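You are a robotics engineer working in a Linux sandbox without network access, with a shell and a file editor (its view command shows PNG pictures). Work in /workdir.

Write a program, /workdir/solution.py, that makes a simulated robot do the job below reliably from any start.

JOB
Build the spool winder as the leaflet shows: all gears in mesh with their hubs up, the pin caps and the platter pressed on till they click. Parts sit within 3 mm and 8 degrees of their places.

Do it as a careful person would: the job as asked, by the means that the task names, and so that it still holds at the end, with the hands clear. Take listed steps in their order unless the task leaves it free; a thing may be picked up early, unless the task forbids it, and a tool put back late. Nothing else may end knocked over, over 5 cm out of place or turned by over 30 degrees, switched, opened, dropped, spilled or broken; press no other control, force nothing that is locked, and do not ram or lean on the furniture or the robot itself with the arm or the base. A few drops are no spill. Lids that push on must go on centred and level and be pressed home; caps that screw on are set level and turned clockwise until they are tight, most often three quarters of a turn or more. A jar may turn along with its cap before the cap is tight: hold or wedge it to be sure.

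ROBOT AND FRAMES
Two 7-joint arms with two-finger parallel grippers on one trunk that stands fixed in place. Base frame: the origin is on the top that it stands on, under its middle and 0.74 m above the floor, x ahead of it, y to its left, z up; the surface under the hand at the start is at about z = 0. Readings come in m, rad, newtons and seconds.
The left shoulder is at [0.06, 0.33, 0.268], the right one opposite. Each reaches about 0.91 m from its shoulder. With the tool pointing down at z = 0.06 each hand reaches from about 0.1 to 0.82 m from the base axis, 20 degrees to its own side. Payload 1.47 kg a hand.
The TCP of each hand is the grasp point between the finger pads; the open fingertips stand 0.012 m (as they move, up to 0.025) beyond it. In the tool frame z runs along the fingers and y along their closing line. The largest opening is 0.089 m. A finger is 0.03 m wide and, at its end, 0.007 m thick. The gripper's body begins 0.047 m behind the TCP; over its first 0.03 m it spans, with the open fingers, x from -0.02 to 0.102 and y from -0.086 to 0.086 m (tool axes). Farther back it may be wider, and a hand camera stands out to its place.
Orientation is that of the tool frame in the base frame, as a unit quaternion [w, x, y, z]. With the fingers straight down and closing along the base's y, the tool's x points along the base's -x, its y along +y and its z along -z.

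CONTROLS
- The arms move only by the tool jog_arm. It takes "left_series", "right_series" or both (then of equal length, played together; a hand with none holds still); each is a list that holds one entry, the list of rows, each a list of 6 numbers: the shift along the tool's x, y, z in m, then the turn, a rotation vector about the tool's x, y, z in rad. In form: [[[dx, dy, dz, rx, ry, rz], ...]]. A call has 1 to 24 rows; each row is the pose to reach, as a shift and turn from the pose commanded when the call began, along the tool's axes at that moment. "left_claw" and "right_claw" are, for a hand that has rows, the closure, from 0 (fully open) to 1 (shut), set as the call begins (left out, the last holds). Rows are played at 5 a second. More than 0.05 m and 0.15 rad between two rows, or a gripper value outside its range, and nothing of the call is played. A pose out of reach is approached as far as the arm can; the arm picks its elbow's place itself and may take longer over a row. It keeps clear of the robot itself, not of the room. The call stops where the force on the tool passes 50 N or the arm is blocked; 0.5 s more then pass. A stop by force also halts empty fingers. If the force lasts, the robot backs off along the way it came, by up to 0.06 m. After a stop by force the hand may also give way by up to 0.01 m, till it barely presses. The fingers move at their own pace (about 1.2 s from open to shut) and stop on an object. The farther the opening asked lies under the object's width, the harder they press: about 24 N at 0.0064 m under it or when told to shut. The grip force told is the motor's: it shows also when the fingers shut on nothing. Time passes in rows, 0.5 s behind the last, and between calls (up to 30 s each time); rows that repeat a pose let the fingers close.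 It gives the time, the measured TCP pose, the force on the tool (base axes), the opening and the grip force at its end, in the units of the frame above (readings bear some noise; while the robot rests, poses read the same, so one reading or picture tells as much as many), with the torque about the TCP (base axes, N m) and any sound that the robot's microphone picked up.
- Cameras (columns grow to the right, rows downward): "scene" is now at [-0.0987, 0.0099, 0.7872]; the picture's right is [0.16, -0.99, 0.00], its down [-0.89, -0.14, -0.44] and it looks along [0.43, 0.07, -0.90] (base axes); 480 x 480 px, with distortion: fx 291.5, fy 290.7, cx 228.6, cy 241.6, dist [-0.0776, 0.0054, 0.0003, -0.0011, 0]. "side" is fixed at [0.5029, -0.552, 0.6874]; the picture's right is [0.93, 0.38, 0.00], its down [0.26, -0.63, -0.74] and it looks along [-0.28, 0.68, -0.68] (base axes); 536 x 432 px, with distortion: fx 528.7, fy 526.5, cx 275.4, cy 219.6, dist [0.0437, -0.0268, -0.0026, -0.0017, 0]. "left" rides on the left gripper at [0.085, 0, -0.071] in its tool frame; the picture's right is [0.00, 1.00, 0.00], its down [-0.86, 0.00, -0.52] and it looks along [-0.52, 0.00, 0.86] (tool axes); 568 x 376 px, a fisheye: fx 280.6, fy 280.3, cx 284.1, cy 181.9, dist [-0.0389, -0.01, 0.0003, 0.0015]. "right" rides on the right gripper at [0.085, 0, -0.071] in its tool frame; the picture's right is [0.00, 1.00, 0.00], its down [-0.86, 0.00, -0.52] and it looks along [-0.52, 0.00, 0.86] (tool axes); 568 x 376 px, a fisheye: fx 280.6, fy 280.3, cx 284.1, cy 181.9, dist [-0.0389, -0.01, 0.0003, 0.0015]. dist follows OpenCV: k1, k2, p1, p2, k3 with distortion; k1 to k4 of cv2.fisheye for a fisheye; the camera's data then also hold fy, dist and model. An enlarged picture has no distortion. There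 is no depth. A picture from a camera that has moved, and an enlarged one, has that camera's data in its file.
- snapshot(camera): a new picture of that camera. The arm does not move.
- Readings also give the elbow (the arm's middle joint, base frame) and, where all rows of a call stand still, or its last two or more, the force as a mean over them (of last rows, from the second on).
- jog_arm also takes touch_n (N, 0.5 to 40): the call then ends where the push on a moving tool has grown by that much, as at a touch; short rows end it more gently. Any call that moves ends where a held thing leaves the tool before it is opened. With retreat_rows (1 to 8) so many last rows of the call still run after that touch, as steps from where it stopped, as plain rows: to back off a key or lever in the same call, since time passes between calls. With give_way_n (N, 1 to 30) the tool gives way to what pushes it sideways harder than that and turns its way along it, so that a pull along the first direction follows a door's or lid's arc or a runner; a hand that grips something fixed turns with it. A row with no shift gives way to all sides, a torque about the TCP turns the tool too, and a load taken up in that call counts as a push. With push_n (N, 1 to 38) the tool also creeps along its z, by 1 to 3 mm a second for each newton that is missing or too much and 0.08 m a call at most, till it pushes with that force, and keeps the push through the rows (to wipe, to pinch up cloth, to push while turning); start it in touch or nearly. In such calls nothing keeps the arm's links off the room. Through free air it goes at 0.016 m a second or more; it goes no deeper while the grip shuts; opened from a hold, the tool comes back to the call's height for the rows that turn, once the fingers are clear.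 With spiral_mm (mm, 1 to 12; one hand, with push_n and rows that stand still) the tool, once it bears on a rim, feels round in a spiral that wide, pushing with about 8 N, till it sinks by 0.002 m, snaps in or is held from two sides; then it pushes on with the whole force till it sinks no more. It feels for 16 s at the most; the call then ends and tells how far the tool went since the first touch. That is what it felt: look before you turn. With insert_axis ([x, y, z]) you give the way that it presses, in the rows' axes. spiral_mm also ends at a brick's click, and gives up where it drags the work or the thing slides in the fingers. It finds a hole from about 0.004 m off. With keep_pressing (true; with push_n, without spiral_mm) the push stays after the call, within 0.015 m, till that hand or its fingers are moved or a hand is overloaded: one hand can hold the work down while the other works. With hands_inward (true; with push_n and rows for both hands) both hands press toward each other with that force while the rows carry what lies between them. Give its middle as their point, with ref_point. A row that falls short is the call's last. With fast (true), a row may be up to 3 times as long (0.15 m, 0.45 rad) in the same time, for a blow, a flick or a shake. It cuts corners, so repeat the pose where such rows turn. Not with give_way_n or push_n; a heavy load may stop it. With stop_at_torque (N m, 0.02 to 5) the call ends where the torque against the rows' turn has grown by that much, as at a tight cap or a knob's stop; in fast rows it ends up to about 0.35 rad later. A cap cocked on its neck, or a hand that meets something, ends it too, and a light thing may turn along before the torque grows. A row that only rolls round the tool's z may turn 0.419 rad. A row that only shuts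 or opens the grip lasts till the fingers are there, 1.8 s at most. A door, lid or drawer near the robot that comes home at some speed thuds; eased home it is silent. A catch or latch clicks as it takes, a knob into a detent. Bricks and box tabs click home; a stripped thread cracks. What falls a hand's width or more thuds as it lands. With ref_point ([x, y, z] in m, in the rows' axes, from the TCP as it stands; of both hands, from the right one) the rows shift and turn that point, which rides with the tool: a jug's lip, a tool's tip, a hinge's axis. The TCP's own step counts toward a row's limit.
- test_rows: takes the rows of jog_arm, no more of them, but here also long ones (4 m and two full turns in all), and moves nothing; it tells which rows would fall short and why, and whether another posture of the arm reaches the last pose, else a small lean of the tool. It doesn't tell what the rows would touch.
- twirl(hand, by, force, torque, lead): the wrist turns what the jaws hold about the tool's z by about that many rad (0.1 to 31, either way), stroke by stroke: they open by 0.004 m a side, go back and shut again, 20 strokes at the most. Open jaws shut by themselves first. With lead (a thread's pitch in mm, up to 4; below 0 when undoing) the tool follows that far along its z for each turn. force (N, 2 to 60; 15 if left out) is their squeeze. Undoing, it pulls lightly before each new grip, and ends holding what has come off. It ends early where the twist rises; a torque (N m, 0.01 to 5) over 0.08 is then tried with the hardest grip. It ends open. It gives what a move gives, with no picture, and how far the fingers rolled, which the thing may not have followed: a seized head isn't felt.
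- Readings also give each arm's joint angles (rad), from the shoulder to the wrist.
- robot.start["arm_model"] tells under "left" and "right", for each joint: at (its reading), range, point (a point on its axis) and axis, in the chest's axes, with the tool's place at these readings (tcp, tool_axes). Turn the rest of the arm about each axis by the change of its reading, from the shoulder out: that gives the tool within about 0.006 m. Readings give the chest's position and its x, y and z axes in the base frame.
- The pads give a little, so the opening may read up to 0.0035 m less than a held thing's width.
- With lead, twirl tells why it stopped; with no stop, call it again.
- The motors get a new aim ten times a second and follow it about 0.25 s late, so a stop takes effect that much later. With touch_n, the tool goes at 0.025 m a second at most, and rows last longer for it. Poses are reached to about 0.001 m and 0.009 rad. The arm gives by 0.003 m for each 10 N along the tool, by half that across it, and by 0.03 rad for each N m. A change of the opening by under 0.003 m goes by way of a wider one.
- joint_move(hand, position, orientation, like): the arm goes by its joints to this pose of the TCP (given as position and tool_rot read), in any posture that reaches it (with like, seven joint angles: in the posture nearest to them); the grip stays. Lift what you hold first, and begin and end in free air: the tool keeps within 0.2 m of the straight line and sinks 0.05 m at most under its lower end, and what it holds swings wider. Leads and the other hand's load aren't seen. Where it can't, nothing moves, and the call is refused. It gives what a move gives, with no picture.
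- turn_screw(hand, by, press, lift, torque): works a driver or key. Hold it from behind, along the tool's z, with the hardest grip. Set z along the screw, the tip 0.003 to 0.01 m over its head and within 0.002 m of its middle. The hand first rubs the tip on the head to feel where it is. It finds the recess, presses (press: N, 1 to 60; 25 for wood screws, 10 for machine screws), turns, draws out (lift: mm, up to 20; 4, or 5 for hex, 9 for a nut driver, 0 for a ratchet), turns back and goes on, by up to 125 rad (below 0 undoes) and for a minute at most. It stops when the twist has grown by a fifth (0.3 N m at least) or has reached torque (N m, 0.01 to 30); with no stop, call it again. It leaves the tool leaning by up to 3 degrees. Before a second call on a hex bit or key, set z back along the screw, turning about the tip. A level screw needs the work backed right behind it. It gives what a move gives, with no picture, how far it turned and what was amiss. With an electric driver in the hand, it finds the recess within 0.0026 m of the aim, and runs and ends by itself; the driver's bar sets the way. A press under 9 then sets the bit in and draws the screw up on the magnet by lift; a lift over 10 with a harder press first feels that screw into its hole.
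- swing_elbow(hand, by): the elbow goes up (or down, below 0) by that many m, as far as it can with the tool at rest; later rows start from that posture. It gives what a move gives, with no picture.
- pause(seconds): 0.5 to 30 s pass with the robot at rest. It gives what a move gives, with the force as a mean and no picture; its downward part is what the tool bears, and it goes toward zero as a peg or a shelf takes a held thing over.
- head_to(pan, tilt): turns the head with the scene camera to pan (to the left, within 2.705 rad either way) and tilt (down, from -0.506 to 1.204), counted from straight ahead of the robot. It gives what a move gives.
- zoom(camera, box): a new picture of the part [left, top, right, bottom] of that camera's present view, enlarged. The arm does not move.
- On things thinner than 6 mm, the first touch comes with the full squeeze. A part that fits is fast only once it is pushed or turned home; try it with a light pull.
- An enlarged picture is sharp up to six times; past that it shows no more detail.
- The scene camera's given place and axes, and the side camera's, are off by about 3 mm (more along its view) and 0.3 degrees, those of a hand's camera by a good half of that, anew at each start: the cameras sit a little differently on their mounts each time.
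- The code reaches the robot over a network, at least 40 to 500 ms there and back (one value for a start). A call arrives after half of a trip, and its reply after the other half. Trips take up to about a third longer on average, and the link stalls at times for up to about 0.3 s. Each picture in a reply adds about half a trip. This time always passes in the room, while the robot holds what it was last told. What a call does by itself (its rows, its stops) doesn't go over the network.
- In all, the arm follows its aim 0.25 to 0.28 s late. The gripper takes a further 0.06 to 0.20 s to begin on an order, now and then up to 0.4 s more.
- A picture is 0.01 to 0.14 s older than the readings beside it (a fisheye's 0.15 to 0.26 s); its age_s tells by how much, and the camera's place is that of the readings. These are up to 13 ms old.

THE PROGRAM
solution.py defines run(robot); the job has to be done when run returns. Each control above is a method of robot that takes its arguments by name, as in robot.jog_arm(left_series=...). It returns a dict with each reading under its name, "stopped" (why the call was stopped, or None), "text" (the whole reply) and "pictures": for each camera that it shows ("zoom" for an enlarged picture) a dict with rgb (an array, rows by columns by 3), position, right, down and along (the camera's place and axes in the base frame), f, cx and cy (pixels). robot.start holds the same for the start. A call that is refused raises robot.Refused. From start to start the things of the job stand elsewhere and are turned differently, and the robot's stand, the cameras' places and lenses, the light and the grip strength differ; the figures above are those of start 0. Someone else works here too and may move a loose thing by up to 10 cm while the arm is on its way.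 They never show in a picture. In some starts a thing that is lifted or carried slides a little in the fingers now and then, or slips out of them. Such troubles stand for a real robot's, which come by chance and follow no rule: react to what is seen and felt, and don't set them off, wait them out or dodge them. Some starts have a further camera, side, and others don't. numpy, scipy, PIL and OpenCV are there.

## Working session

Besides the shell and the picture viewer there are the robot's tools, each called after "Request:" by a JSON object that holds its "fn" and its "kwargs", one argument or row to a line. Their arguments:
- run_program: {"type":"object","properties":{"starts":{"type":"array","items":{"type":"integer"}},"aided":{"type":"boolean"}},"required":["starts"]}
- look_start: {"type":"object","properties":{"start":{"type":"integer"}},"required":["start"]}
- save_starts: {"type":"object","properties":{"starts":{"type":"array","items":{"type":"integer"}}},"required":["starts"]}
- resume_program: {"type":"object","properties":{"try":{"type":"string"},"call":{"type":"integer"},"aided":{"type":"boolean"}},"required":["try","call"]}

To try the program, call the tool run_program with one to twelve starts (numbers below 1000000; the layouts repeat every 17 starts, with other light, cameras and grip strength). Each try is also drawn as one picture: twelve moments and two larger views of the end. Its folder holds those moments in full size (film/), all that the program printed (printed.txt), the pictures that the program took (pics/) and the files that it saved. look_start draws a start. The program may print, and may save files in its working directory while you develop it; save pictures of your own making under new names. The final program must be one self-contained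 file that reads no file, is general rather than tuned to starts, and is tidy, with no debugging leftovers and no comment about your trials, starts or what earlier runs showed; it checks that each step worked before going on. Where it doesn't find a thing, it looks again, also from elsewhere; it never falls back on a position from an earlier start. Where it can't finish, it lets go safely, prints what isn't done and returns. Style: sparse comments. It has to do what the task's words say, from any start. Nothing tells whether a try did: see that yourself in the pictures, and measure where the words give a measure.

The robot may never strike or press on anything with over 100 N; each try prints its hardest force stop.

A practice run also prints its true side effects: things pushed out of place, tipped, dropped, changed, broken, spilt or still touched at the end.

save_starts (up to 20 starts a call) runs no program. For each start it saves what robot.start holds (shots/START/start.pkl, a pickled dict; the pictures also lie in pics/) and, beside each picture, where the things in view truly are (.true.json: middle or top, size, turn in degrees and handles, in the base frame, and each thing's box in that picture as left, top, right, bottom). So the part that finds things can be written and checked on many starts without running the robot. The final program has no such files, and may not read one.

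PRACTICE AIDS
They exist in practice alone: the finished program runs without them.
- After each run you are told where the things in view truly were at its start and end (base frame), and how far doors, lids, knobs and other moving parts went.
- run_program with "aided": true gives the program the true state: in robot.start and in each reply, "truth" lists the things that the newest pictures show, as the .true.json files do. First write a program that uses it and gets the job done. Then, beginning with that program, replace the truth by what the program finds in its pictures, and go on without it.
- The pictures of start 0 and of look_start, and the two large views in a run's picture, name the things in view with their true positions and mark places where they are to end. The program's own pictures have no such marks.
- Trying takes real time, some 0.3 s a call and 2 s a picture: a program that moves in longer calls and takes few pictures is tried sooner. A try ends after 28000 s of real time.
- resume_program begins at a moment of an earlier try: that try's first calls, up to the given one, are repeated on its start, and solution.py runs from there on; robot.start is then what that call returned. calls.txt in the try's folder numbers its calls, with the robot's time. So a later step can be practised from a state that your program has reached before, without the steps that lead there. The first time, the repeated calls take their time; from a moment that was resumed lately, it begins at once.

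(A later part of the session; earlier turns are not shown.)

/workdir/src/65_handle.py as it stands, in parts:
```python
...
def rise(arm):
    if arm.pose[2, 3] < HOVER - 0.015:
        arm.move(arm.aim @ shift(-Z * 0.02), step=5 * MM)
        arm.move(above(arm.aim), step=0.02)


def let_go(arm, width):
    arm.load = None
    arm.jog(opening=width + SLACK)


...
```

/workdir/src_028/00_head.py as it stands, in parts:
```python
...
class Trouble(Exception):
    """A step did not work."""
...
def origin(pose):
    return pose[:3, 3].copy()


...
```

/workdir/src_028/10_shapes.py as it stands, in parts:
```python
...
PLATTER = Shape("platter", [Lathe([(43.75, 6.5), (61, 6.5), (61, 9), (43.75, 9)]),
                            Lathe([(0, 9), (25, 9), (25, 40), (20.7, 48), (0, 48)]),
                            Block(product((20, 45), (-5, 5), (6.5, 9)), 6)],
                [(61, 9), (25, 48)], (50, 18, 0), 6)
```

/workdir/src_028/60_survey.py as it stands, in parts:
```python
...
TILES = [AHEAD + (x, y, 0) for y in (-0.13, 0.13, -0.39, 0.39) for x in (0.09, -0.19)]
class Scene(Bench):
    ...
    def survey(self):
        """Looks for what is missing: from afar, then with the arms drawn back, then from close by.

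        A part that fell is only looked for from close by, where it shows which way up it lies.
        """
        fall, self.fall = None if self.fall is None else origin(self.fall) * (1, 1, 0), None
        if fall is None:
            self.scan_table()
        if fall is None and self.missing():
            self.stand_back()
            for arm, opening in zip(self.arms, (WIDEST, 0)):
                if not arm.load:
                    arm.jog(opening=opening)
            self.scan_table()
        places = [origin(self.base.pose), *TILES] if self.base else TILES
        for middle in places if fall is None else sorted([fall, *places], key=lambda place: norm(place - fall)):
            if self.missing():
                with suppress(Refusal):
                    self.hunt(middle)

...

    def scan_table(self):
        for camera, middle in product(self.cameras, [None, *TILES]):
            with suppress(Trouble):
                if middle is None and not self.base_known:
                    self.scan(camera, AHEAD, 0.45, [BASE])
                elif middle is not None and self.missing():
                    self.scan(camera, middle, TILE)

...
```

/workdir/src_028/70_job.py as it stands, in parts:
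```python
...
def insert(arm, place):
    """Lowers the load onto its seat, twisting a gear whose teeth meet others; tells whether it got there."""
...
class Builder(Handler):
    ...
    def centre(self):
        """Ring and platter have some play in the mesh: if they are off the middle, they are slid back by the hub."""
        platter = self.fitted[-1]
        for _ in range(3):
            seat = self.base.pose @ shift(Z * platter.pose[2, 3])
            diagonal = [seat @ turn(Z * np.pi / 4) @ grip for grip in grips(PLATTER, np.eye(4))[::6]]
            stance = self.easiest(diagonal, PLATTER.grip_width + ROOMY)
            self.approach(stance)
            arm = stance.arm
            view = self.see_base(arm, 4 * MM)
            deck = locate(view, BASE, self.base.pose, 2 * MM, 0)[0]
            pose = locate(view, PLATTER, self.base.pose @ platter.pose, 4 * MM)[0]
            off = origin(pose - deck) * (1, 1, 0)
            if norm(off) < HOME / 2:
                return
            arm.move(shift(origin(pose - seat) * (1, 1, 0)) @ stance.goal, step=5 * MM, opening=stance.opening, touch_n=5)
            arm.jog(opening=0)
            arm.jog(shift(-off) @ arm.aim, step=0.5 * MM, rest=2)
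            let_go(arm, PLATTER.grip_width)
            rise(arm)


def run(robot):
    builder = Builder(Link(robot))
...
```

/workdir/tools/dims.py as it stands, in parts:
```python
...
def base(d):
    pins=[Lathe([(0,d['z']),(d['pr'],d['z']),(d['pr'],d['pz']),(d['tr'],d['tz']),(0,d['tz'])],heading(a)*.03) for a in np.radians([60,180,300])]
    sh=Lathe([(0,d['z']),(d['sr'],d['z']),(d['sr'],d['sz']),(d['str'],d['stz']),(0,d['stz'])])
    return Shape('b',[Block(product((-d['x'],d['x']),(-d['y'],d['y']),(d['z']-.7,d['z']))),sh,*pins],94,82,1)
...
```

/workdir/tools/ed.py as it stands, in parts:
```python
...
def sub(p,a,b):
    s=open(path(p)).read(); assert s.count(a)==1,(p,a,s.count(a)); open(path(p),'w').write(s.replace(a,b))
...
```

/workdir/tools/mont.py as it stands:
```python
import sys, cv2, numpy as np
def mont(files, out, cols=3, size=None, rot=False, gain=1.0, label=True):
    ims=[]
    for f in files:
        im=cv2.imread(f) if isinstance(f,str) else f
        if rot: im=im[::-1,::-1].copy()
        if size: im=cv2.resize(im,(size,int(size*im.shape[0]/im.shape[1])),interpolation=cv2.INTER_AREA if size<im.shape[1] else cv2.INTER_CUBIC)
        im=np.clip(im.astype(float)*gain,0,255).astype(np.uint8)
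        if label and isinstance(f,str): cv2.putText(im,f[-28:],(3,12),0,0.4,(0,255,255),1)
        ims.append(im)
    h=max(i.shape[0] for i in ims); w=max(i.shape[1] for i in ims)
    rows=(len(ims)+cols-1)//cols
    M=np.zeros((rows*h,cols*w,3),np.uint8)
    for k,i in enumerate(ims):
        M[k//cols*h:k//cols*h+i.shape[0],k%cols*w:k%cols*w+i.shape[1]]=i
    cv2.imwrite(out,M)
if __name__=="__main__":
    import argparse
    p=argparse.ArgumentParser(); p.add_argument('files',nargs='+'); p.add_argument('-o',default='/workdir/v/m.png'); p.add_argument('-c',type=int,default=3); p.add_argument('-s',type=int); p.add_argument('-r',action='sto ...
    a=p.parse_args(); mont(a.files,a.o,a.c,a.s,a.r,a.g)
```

```bash
cd /workdir && cat build.sh tools/ed.py tools/lg.sh tools/plan.py dev/log.py; ls tools runs | head -80
```

```text
#!/bin/sh
# ./build.sh [dev files...]
cd /workdir; cat src/*.py > solution.py
for f in "$@"; do cat dev/$f.py >> solution.py; done
python3 -m py_compile solution.py
import glob
def path(p): return glob.glob('/workdir/src/%s*.py'%p)[0] if p[0].isdigit() else '/workdir/'+p
def sub(p,a,b):
    s=open(path(p)).read(); assert s.count(a)==1,(p,a,s.count(a)); open(path(p),'w').write(s.replace(a,b))
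def between(p,a,b,new):
    s=open(path(p)).read(); i=s.index(a); j=s.index(b,i+1) if b else len(s); open(path(p),'w').write(s[:i]+new+s[j:])
#!/bin/sh
# lg.sh START FROM TO [width] [q] -> compact log of the newest try on a start (START may be RRRsNN)
case $1 in *s*) f=$(ls -d /workdir/runs/*${1%s*}_start${1#*s} | tail -1);; *) f=$(ls -d /workdir/runs/*_start$1 | tail -1);; esac
Q='s/ q \[[^]]*\]//'; [ -n "$5" ] && Q=''
awk -v a=${2:-0} -v b=${3:-9999} '$1+0>=a && $1+0<=b' $f/log.txt | sed -E "s/ +/ /g; s/(left|right)_claw/c/; s/jog_a/j/; s/ 1 \[\] / /; s/; the commanded pose is now the measured one//; s/\[ /[/g; s/ \]/]/g; s/, / /g; s/'//g; $Q" | cut -c1-${4:-200}
# kinematic mock: runs the real job logic with perfect sight
import sys; sys.path[:0]=['/workdir/tools']
from lib import *
import lib
class Mock:
    Refused=KeyError
    def __init__(s,n): s.start=pickle.load(open(f'/workdir/shots/{n}/start.pkl','rb'))
def one(n):
    b=Builder(Link(Mock(n))); log=[]; N=[0]
    def swing(a,q): a.joints=np.array(q); a.aim=a.pose=tool_pose(a.shoulder,a.joints); N[0]+=1
    def jog(a,goal=None,opening=None,**k):
        if goal is not None: a.aim=a.pose=goal
        if opening is not None: a.opening=opening or b.next_step().shape.grip_width
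        b.link.clicked=a.stopped=True
    Arm.swing=swing; Arm.jog=jog
    b.see_part=b.see_base=b.see_load=lambda *a,**k:None
    b.finish=lambda a,p,seat:(rise(a),b.fitted.append(Part(p.shape,seat)))
    b.stand_back()
    for sh,p in true_parts(n):
        if sh is BASE: b.base=Part(sh,p); b.base_known=True
        else: b.loose.append(Part(sh,p))
    T={t['name']:t for t in truth(n)}; L=T['spool winder leaflet']; c=L['centre']; dy=round((c[1]-.111)/.05)*.05; dx=round((c[0]-.592)/.05)*.05
    class R: near,far,right,left=.177+dx,.477+dx,-.24+dy,.425+dy
    b.room=R; fx=c[0]-.0965-.21*abs(np.cos(np.radians(L['yaw'])))
    b.bounds=[enclosure((-.45,-.8,-1),(R.far+.19,.485+dy,2)),box(np.eye(4), (R.far, -2, 0), (2, R.right - 0.15, 0.33)),box(np.eye(4), (R.near, -2, 0), (2, R.right - 0.2, 0.1)),leaflet(np.array([[fx,c[1]-.22,0],[fx,c[1]+.22,0]])),box(np.eye(4),(.19+dx,-1,0),(.42+dx,-.315+dy,.04))]
    ap=b.approach
    def approach(st):
        k=N[0]; log.append('%s%s%.0f'%('>' if st.arm.load else ' '+b.next_step().shape.name.split()[-1 if b.next_step().shape is CAP else 0][:4]+':',st.arm.side[0].upper(),st.cost))
        ap(st); lean=180-np.degrees(tilt_of(st.goal))
        log[-1]+=('/%.0f'%lean if lean>1 else '')+('q%.1f'%st.joints[4] if abs(st.joints[4])>.6 else '')+('(%d)'%(N[0]-k) if N[0]-k>3 else '')
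    b.approach=approach; t=time.time()
    try:
        while step:=b.next_step(): b.advance(step)
    except Trouble as e: log.append(' !!! %s %s'%(e,[origin(p.pose)[:2] for p in b.loose if p.shape is step.shape]))
    return '%d %.0fs'%(n,time.time()-t)+''.join(log)
if __name__=='__main__':
    from multiprocessing import Pool
    for r in Pool(2).imap(one,list(map(int,sys.argv[1:])) or range(17)): print(r,flush=True)

# ======== dev logging
import pickle, re, time, traceback
np.set_printoptions(precision=2, suppress=True, linewidth=200)
LOGF = None; VIEWS = []; NOW = [0]; CALLS = [0]
def note(*a):
    global LOGF
    if LOGF is None: LOGF = open("log.txt", "w")
    print("%4d %5.0f" % (CALLS[0], NOW[0]), *a, file=LOGF, flush=True)
def ps(p): return "(%.1f %.1f %.1f y%.1f t%.1f)" % (*(origin(p) * 1e3), np.degrees(yaw_of(p)), np.degrees(tilt_of(p)))
class Spy:
    def __init__(s, robot): s._r = robot; s.start = robot.start; s.Refused = robot.Refused; s.truth = robot.start.get("truth"); SPY.append(s)
    def __getattr__(s, name):
        def call(**kw):
            CALLS[0] += 1
            try: r = getattr(s._r, name)(**kw)
            except s._r.Refused as e: note(name, "REFUSED", e, np.array(kw.get("like", 0))); raise
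            if "truth" in r: s.truth = r["truth"]
            NOW[0] = r.get("time_s", NOW[0])
            side = kw.get("hand") or ("left" if "left_series" in kw else "right")
            if side + "_position" in r:
                rows = kw.get(side + "_series", [[[]]])[0]
                extra = {k: v for k, v in r.items() if "joints allow" not in k and not k.startswith(("left_", "right_", "chest", "head")) and k not in ("text", "truth", "pictures", "stopped", "time_s")}
                extra.update({k: v for k, v in r.items() if k.startswith(side) and "joints allow" not in k and "mean" not in k and k.split("_", 1)[-1] not in ("position", "tool_rot", "contact_force", "ft_torque", "gripper_width", "finger_force", "joint angles", "elbow")})
                note("  ", name[:5], side[0], len(rows), np.array(rows[-1][:3]) * 1e3, {k: round(v, 2) for k, v in kw.items() if isinstance(v, (int, float))} or "", "->", np.array(r[side + "_position"]) * 1e3, "F", r[side + "_contact_force"], "w", r[side + "_gripper_width"], r[side + "_finger_force"], "q", np.array(r[side + "_joint angles"]).round(2), "TOUCH" if "changed by as much" in (r["stopped"] or "") else r["stopped"] or "", {k: v for k, v in extra.items() if not k.startswith("stopped")} or "")
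                s.last = r
            return r
        return call
_refine = refine
def refine(view, shape, pose, spread):
    out, q = _refine(view, shape, pose, spread)
    if not hasattr(view, "marks"): return out, q
    view.marks.append((shape.name, out, q, view.outline(shape, out)[1].astype(np.float32), view.pose.copy()))
    if view.call and len(view.marks) < 12 and not QUIET[0]: note("   fit", shape.name, ps(out), "q%.2f" % q)
    return out, q
QUIET = [False]
def dump():
    pickle.dump([dict(call=v.call, png=v.png, pose=v.pose, f=v.focal, cx=v.centre[0], cy=v.centre[1], marks=v.marks, screens=v.screens, truth=v.truth) for v in VIEWS], open("views.pkl", "wb"))
SPY = []
_run = globals().get("run")
def run(robot):
    if robot.start.get("time_s", 1) > 0:
        st = dict(robot.pause(seconds=.5)); st["pictures"] = {}; T = {}
        for c in ("scene", "left", "right"):
            r = robot.snapshot(camera=c); st["pictures"].update(r["pictures"]); T.update({(t["name"], *np.round(t["centre"], 2)): t for t in r.get("truth", [])})
        st["truth"] = list(T.values()); robot.start.clear(); robot.start.update(st); CALLS[0] = 4
    try: (globals().get("main") or _run)(Spy(robot))
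    except Exception: traceback.print_exc(); note(traceback.format_exc())
    finally: dump(); print("calls", CALLS[0], "time", NOW[0], "cpu %.0f" % time.process_time(), "MB", __import__("resource").getrusage(0).ru_maxrss // 1024)

NAMES = {"winder base": BASE, "sun gear": SUN, "bronze bush": BUSH, "planet gear": PLANET, "pin cap": CAP, "ring gear": RING, "spool platter": PLATTER}
_print = print
def print(*a, **k):
    if "file" not in k: note("!!", *a); a = ("[%d]" % CALLS[0], *a)
    _print(*a, **k)
def true(robot, shape, point):
    T = [t for t in robot.truth or [] if NAMES.get(t["name"]) is shape]
    if not T: return ""
    t = min(T, key=lambda t: norm(point - t["centre"])); return "TRUE %s y%s t%s z%s" % (np.array(t["centre"]) * 1e3, t["yaw"], t["tilt"], t["foot_top_z"][0])
def hook(cls, name, before=None, after=None):
    f = getattr(cls, name) if cls else globals()[name]
    def g(*a, **k):
        if before: before(*a)
        r = f(*a, **k)
        if after: after(r, *a)
        return r
    setattr(cls, name, g) if cls else globals().__setitem__(name, g)
class Kept: pass
def keep(v, *a):
    k = Kept(); k.marks = v.marks = []; k.call = v.call = CALLS[0]; k.pose, k.focal, k.centre = v.pose, v.focal, v.centre
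    k.screens = [(s.name, s.radius, p) for s, p in v.screens]; k.png = cv2.imencode(".jpg", v.rgb[..., ::-1], [1, 93])[1]; k.truth = SPY[0].truth; VIEWS.append(k)
def quiet(x): QUIET[0] = x
hook(Camera, "look", None, keep)
hook(Builder, "approach", lambda s, st: note("== approach", st.arm.side, "load" if st.arm.load else "", "%.1f" % st.cost, st.goal is not None and ps(st.goal), st.joints))
hook(Builder, "fetch", lambda s, step: note("=====", step.shape.name))
hook(Builder, "see_room", None, lambda r, s: note("== room", np.array([s.room.near, s.room.far, s.room.right, s.room.left, s.room.wall]) * 1e3))
hook(Builder, "survey", lambda s: (quiet(True), note("== survey for", [m.name for m in s.missing()])), lambda r, s: (quiet(False), note("== found", [(p.shape.name[:5], *(origin(p.pose) * 1e3).round().astype(int).tolist()) for p in s.loose], s.base and ps(s.base.pose), "missing", [m.name for m in s.missing()])))
hook(Builder, "see_load", None, lambda r, s, arm: note("   grasp ", ps(arm.grasp), apply(arm.pose @ arm.grasp, arm.load.shape.middle) * 1e3, true(SPY[0], arm.load.shape, origin(arm.pose))))
hook(None, "lower", None, lambda r, arm, goal: note("   short %.1f" % (r * 1e3), (origin(arm.pose) - origin(goal))[:2] * 1e3))
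_fallen = locate_fallen
def locate_fallen(view, shape, middle, propped):
    pose, q = _fallen(view, shape, middle, propped)
    view.marks.append((shape.name, pose, q, view.outline(shape, pose)[1].astype(np.float32), view.pose.copy()))
    note("   fallen", shape.name, apply(pose, shape.middle) * 1e3, "t%.0f q%.2f %s" % (np.degrees(tilt_of(pose)), q, "P" * propped), has_paint(view, shape, pose), true(SPY[0], shape, middle))
    return pose, q
_build = Builder.build
def build(s):
    try: _build(s)
    except Exception: traceback.print_exc(); raise
Builder.build = build
runs:
002_start0
003_start3
004_start11
005_start11
006_start11
007_start9
008_start9
009_start9
010_start9
011_start9
012_start9
013_start9
014_start9
015_start9
016_start9
017_start9
018_start17
018_start18
018_start22
018_start24
019_start34
019_start35
019_start36
019_start37
019_start41
019_start42
020_start34
020_start35
021_start35
022_start51
022_start55
022_start56
022_start57
022_start58
022_start60
022_start61
022_start62
022_start63
022_start64
022_start65
022_start66
023_start68
023_start69
023_start70
023_start71
023_start72
023_start73
023_start76
023_start77
023_start79
023_start81
023_start82
023_start84
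024_start87
024_start91
024_start97
025_start56
025_start57
025_start60
025_start64
025_start70
025_start72
025_start73
025_start77
025_start81
025_start82
025_start85
025_start86
026_start102
026_start103
026_start104
026_start105
026_start106
026_start108
026_start109
026_start110
026_start113
026_start114
027_start102
```

```bash
cd /workdir && tools/lg.sh 28s122 0 90 170 | grep -v "   fit" | cut -c1-220 | head -70
```

```text
 1 2 joint r -> [379.5 -289.5 308.8] F [0.4 -0.7 -0.4] w 0.089 0.1 
 2 3 joint r -> [466. -298.1 438.3] F [-0.1 0.1 0.0] w 0.089 0.0 
 3 4 joint r -> [422. -304.8 493.2] F [0.9 -0.9 -0.1] w 0.089 0.0 
 4 6 joint r -> [349.7 -330. 603.7] F [0.3 0.1 0.1] w 0.089 0.1 
 5 10 joint l -> [349.8 330.8 604.3] F [0.2 0.1 1.5] w 0.0886 0.0 
 6 10 == room [225. 525. -237.5 427.5 487.5]
 6 10 == survey for [base platter ring gear sun gear planet gear pin cap bush]
 32 10 == found [(plane 333 206 0) (plane 323 -16 0) (pin c 377 94 0) (pin c 432 69 0) (pin c 451 9 0) (bush 391 57 0) (bush 233 119 0) (platt 443 326 0) (ring  272 348 0
 32 10 ===== sun gear
 32 10 == approach right 8.2 (574.1 -154.2 35.1 y-100.9 t180.0) [0.33 0.3 0. 1.83 0. 1.01 2.09]
 33 25 joint l -> [333.7 181.6 602.6] F [0.1 -0.9 -0.3] w 0.0886 0.1 
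 34 26 joint l -> [271.2 104. 616.6] F [-0.8 0.4 0.3] w 0.0886 0.2 
 35 28 joint l -> [356.1 11.1 663.6] F [1.0 -1.2 0.5] w 0.0886 0.1 
 36 29 joint l -> [367.9 -58.4 782.6] F [0.6 -0.1 0.2] w 0.0886 0.0 
 37 32 joint r -> [573.6 -154.5 169.7] F [0.5 -0.7 0.7] w 0.089 0.0 
 38 32 fit sun gear (574.3 -154.2 -0.0 y5.2 t0.0) q0.12
 38 32 fit sun gear (576.5 -154.7 0.0 y5.9 t0.0) q0.45
 38 32 fit sun gear (576.5 -154.7 0.0 y5.9 t0.0) q0.45
 39 36 j r 8 [0.01 -2.47 118.9] {c: 0.69} -> [577. -154.7 52.] F [-0.2 0.0 0.9] w 0.0277 0.0 
 40 36 fit sun gear (576.6 -154.7 0.0 y5.9 t0.0) q0.01
 40 36 fit sun gear (575.5 -153.6 0.0 y20.5 t0.0) q0.01
 40 36 fit sun gear (574.3 -151.8 -0.0 y11.2 t0.0) q0.01
 40 36 !! sun gear: the sun gear is no longer where it was
 41 38 j r 4 [0. 0. -20.] -> [576. -153.7 71.7] F [-0.2 0.0 -0.3] w 0.0277 0.0 
 42 40 j r 5 [0. 0. -98.9] -> [576.7 -153.9 172.] F [0.1 0.0 -0.5] w 0.0277 0.0 
 42 40 == survey for [sun gear]
 71 49 joint r -> [349.6 -330.2 604.1] F [0.5 0.2 -0.5] w 0.0277 0.0 
 72 51 joint l -> [470.6 206.9 597.8] F [0.5 -0.2 0.9] w 0.0886 0.1 
 73 52 joint l -> [349.8 330.7 603.5] F [-0.9 0.1 0.0] w 0.0886 0.1 
 74 53 j l 1 [0. 0. 0.] {c: 0.0} -> [349.8 330.2 604.1] F [1.1 -0.3 0.2] w 0.0886 0.0 
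 75 55 j r 1 [0. 0. 0.] {c: 1.0} -> [350. -330.3 603.9] F [0.3 -0.1 0.0] w 0.0 22.5 
```

```bash
cd /workdir && grep -n "REFUSED\|!!\|== approach" runs/028_start127/log.txt | sed -E 's/ +/ /g' | cut -c1-200 | awk 'NR>8' | head -60
```

```text
112: 92 114 joint_move REFUSED it found no way there; nothing moved [ 0.66 -0.39 -0.41 2.43 1.5 -0.13 0.37]
113: 93 114 joint_move REFUSED it found no way there; nothing moved [ 0.66 -0.39 -0.42 2.44 1.53 -0.15 0.4 ]
146: 110 138 == approach left 13.9 (510.9 363.3 34.2 y120.0 t180.0) [ 0.07 0.01 0. 2.2 0. 0.93 -2.02]
168: 124 156 == approach left load 14.2 (246.0 340.0 88.6 y120.2 t179.7) [-1.03 -0.6 0.73 2.63 -2.68 -1.04 0.4 ]
202: 142 180 == approach left 20.5 (354.0 296.7 34.2 y-45.0 t180.0) [-0.11 -0.54 0. 2.71 0. 0.97 0.67]
224: 156 198 == approach left load 20.6 (195.0 365.9 88.3 y0.2 t179.8) [-1.01 -0.94 0.67 2.8 -2.58 -1.21 2.35]
258: 174 221 == approach left 11.7 (438.1 273.2 34.9 y-119.0 t180.0) [-0.15 -0.22 -0. 2.45 0. 0.91 1.93]
280: 188 242 == approach left load 13.6 (245.9 394.7 88.7 y44.6 t179.5) [-0.83 -0.59 0.81 2.59 -2.66 -1.04 2. ]
315: 206 266 == approach left 12.5 (360.8 202.6 34.9 y-125.5 t180.0) [-0.4 -0.42 -0. 2.62 0. 0.94 1.79]
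337: 220 287 == approach left load 14.3 (243.6 345.9 89.1 y132.5 t179.7) [-0.99 -0.62 0.73 2.64 -2.68 -1.04 0.22]
342: 225 292 joint_move REFUSED it found no way there; nothing moved [ 0.83 -0.56 -0.52 2.63 1.91 -0.48 -0.66]
377: 240 312 == approach left 20.2 (171.5 88.0 34.9 y-88.9 t180.0) [-1.14 -0.67 0. 2.8 0. 1.02 0.41]
399: 254 332 == approach left load 19.3 (196.3 365.5 89.1 y16.3 t179.9) [-0.66 -0.72 0.53 2.75 -2.75 -1.07 2.41]
440: 272 358 == approach left 13.4 (471.6 180.5 27.1 y-135.0 t180.0) [-0.35 -0.03 -0. 2.26 0. 0.92 2.01]
462: 286 380 == approach left load 11.5 (244.7 393.3 102.8 y60.2 t179.7) [-0.81 -0.6 0.8 2.6 -2.66 -1.04 1.72]
467: 291 386 joint_move REFUSED it found no way there; nothing moved [ 0.68 -0.43 -0.57 2.49 1.9 -0.48 -1.8 ]
508: 307 405 == approach left 13.7 (424.5 162.7 27.1 y-120.0 t180.0) [-0.43 -0.15 -0. 2.38 0. 0.91 1.66]
530: 321 425 == approach left load 11.6 (243.5 344.9 102.3 y120.2 t179.7) [-0.99 -0.61 0.72 2.64 -2.68 -1.04 0.42]
535: 326 430 joint_move REFUSED it found no way there; nothing moved [ 0.84 -0.47 -0.52 2.56 1.92 -0.48 -0.78]
578: 344 453 == approach left 26.6 (260.1 208.5 27.1 y-75.0 t180.0) [-1.03 -0.92 0.46 2.86 0.39 1.17 0.41]
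601: 359 474 == approach left load 16.4 (195.7 366.3 101.6 y15.4 t179.1) [-0.67 -0.71 0.54 2.75 -2.75 -1.08 2.43]
645: 378 498 == approach left 8.7 (275.3 603.0 44.3 y-73.3 t180.0) [ 0.9 -0.34 -0. 2.56 0. 0.92 2.18]
667: 392 519 == approach left load 8.6 (276.9 372.4 98.7 y-89.1 t179.9) [-1.08 -0.55 0.93 2.52 -2.63 -1.03 -2.09]
671: 396 524 joint_move REFUSED it found no way there; nothing moved [ 0.23 -0.46 -0.52 2.54 1.51 -0.19 0.27]
672: 397 524 joint_move REFUSED it found no way there; nothing moved [ 0.28 -0.48 -0.53 2.5 1.52 -0.17 0.36]
674: 399 526 joint_move REFUSED it found no way there; nothing moved [ 0.59 -0.55 -0.62 2.38 1.76 -0.25 1.07]
676: 401 528 joint_move REFUSED it found no way there; nothing moved [ 0.58 -0.53 -0.62 2.4 1.83 -0.31 1.06]
677: 402 528 joint_move REFUSED it found no way there; nothing moved [ 0.59 -0.54 -0.62 2.37 1.81 -0.27 1.1 ]
678: 402 528 !! ring gear: the left arm declines the way
679: 402 528 == approach left load 10.2 (202.4 411.0 98.7 y30.9 t179.9) [-0.48 -0.66 0.63 2.69 -2.71 -1.05 2.42]
720: 417 551 == approach left 8.7 (431.2 511.8 39.5 y-73.3 t180.0) [ 0.46 -0.11 -0. 2.34 0. 0.91 1.74]
742: 431 575 == approach left load 8.5 (229.5 370.5 121.6 y90.7 t179.8) [-0.8 -0.63 0.68 2.66 -2.7 -1.05 1.09]
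747: 436 580 joint_move REFUSED it found no way there; nothing moved [ 0.45 -0.48 -0.49 2.57 1.93 -0.49 -1.27]
748: 437 580 joint_move REFUSED it found no way there; nothing moved [ 0.45 -0.52 -0.46 2.53 1.87 -0.41 -1.12]
787: 452 600 == approach left 10.2 (226.0 369.5 121.5 y75.4 t180.0) [-0.79 -0.64 0.66 2.67 -2.7 -1.05 1.36]
804: 461 618 !! calls 461 time 617.6 cpu 101 MB 315
```

```bash
cd /workdir && tools/lg.sh 28s122 75 190 150 | grep -v " fit \| joint \| j [lr] " | cut -c1-200 | head -40; grep -h "sun gear" runs/028_start122/*.txt | grep -v "fit\|==" | head -5 | cut -c1-250; cat tools/lib.py | head -50
```

```text
 109 55 == approach right 0.3 (202.7 -88.8 250.0 y0.0 t180.0) [1.04 -0.69 -0. 2.49 0. 1.35 1.04]
 116 71 == approach right 0.2 (482.4 27.6 250.0 y-45.0 t180.0) [0.7 0.26 -0. 1.56 0. 1.32 1.49]
 118 74 == approach right 0.2 (220.0 70.0 250.0 y0.0 t180.0) [1.19 -0.16 0. 2.06 0. 1.24 1.19]
 120 76 == approach left 1.8 (440.0 270.0 250.0 y-90.0 t180.0) [0.87 -0.51 -0.85 2.19 -0.39 1.33 1.76]
 125 85 == approach left 9.5 (220.0 330.0 250.0 y0.0 t180.0) [0.89 -1.37 -0.4 2.66 -0.41 1.82 0.7]
 127 87 == approach right 0.1 (500.0 -190.0 250.0 y0.0 t180.0) [0.31 -0.05 0. 1.95 0. 1.24 0.31]
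 136 101 fallen sun gear [620.4 -184.25 12.66] t131 q0.13 True 
 136 101 == approach right 0.4 (202.4 -147.6 250.0 y45.0 t180.0) [0.91 -0.89 0. 2.59 0. 1.44 0.12]
 138 109 == approach left inf (500.0 590.0 250.0 y0.0 t180.0) [-2.16 -1.86 0.39 1.67 2.07 2.71 -0.16]
 138 109 == approach left inf (220.0 590.0 250.0 y0.0 t180.0) [2.73 -0.61 -1.19 2.02 2.57 -1.4 -1.42]
 138 109 == found [(plane 333 206 0) (plane 323 -16 0) (pin c 377 94 0) (pin c 432 69 0) (pin c 451 9 0) (bush 391 57 0) (bush 233 119 0) (platt 443 3
 138 109 ===== sun gear
 138 109 !! sun gear: no sun gear was found
 138 109 == approach left 2.0 (137.5 -120.9 100.0 y-53.1 t180.0) [-1.4 0.03 -0. 2.18 0. 0.93 -0.47]
 148 132 == survey for [base sun gear]
 174 132 == found [(plane 333 206 0) (plane 323 -16 0) (pin c 377 94 0) (pin c 432 69 0) (pin c 451 9 0) (bush 391 57 0) (bush 233 119 0) (platt 443 3
 174 132 ===== sun gear
 174 132 == approach right 7.6 (627.0 -182.6 35.1 y-100.4 t180.0) [0.25 0.44 -0. 1.63 0. 1.08 2.01]
 182 156 grasp (0.4 -0.3 34.8 y-105.4 t179.5) [634.09 -183.02 9.5] 
 183 160 == approach right load 3.6 (166.0 46.5 88.8 y-38.6 t179.5) [1.35 -0.19 -0.05 2.42 -0. 0.91 1.97]
 185 162 grasp (0.3 -0.2 34.8 y-105.8 t179.4) [165.28 45.74 145.1] 
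 188 165 grasp (0.0 -0.2 34.8 y-105.6 t179.4) [162.52 47.65 87.6] 
  40    36 !! sun gear: the sun gear is no longer where it was
 136   101    fallen sun gear [ 620.4  -184.25   12.66] t131 q0.13  True 
 138   109 !! sun gear: no sun gear was found
[40] sun gear: the sun gear is no longer where it was
[138] sun gear: no sun gear was found
import sys,pickle,glob,time; sys.path[:0]=['/workdir/tools']
exec(compile(''.join(open(f).read() for f in sorted(glob.glob('/workdir/src/*.py'))),'/workdir/solution.py','exec'))
from mont import mont
from lay import truth
np.set_printoptions(precision=2,suppress=True,linewidth=190)
def ps(p): return "(%.1f %.1f %.1f y%.1f t%.1f)" % (*(origin(p) * 1e3), np.degrees(yaw_of(p)), np.degrees(tilt_of(p)))
def folder(run):
    """'s24' = newest try on start 24; 13 or '13' = run 13; '18s24' = both"""
    a,_,b=str(run).partition('s')
    return sorted(glob.glob('/workdir/runs/%s_start%s'%('%03d'%int(a) if a else '*',b or '*')))[-1]
def views(run):
    V={}
    for v in pickle.load(open(folder(run)+'/views.pkl','rb')):
        V[v['call']]=v
    return V
def mkview(v):
    SH={s.name:s for s in (BASE,SUN,BUSH,PLANET,CAP,RING,PLATTER)}
    def sh(n,r):
        if n in SH: return SH[n]
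        half=r/MM-30; return Shape("fingers",[Block([(half + x, y, z) for x, z in ((0.5, -1), (10, -1), (24, 60), (0.5, 60)) for y in (-15, 15)], 2)],[(half+30,60)],(0,0,0))
    return View(dict(v,rgb=cv2.imdecode(v['png'],1)[...,::-1]),v['pose'],[(sh(n,r),p) for n,r,p in v['screens']])
NAMES = {"winder base": BASE, "sun gear": SUN, "bronze bush": BUSH, "planet gear": PLANET, "pin cap": CAP, "ring gear": RING, "spool platter": PLATTER}
def true_parts(s):
    return [(NAMES[t['name']],upright([*t['centre'][:2],0],np.radians(t['yaw']-90))@shift(-X*.0045*(t['name']=='winder base'))) for t in truth(s%17) if t['name'] in NAMES]
```

```bash
cd /workdir/tools && python3 - <<'E'
from ed import *
sub('60','''        fall, self.fall = None if self.fall is None else origin(self.fall) * (1, 1, 0), None
        if fall is None:
            self.scan_table()
''','''        fall, self.fall = None if self.fall is None else origin(self.fall) * (1, 1, 0), None
        places = [doubt * (1, 1, 0) for doubt in self.doubts[-1:]] + TILES
        if fall is None:
            self.scan_table(places)
''')
sub('60','''            self.scan_table()
        places = [origin(self.base.pose), *TILES] if self.base else TILES
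''','''            self.scan_table(places)
        if self.base:
            places.insert(-len(TILES), origin(self.base.pose))
''')
sub('60','''    def scan_table(self):
        for camera, middle in product(self.cameras, [None, *TILES]):''','''    def scan_table(self, places):
        for camera, middle in product(self.cameras, [None, *places]):''')
sub('70','''            let_go(arm, PLATTER.grip_width)
            rise(arm)

''','''            let_go(arm, PLATTER.grip_width)
            rise(arm)
        raise Trouble("the platter may still be off the middle")

''')
E
cd /workdir && ./build.sh log
```

```text
(no output)
```

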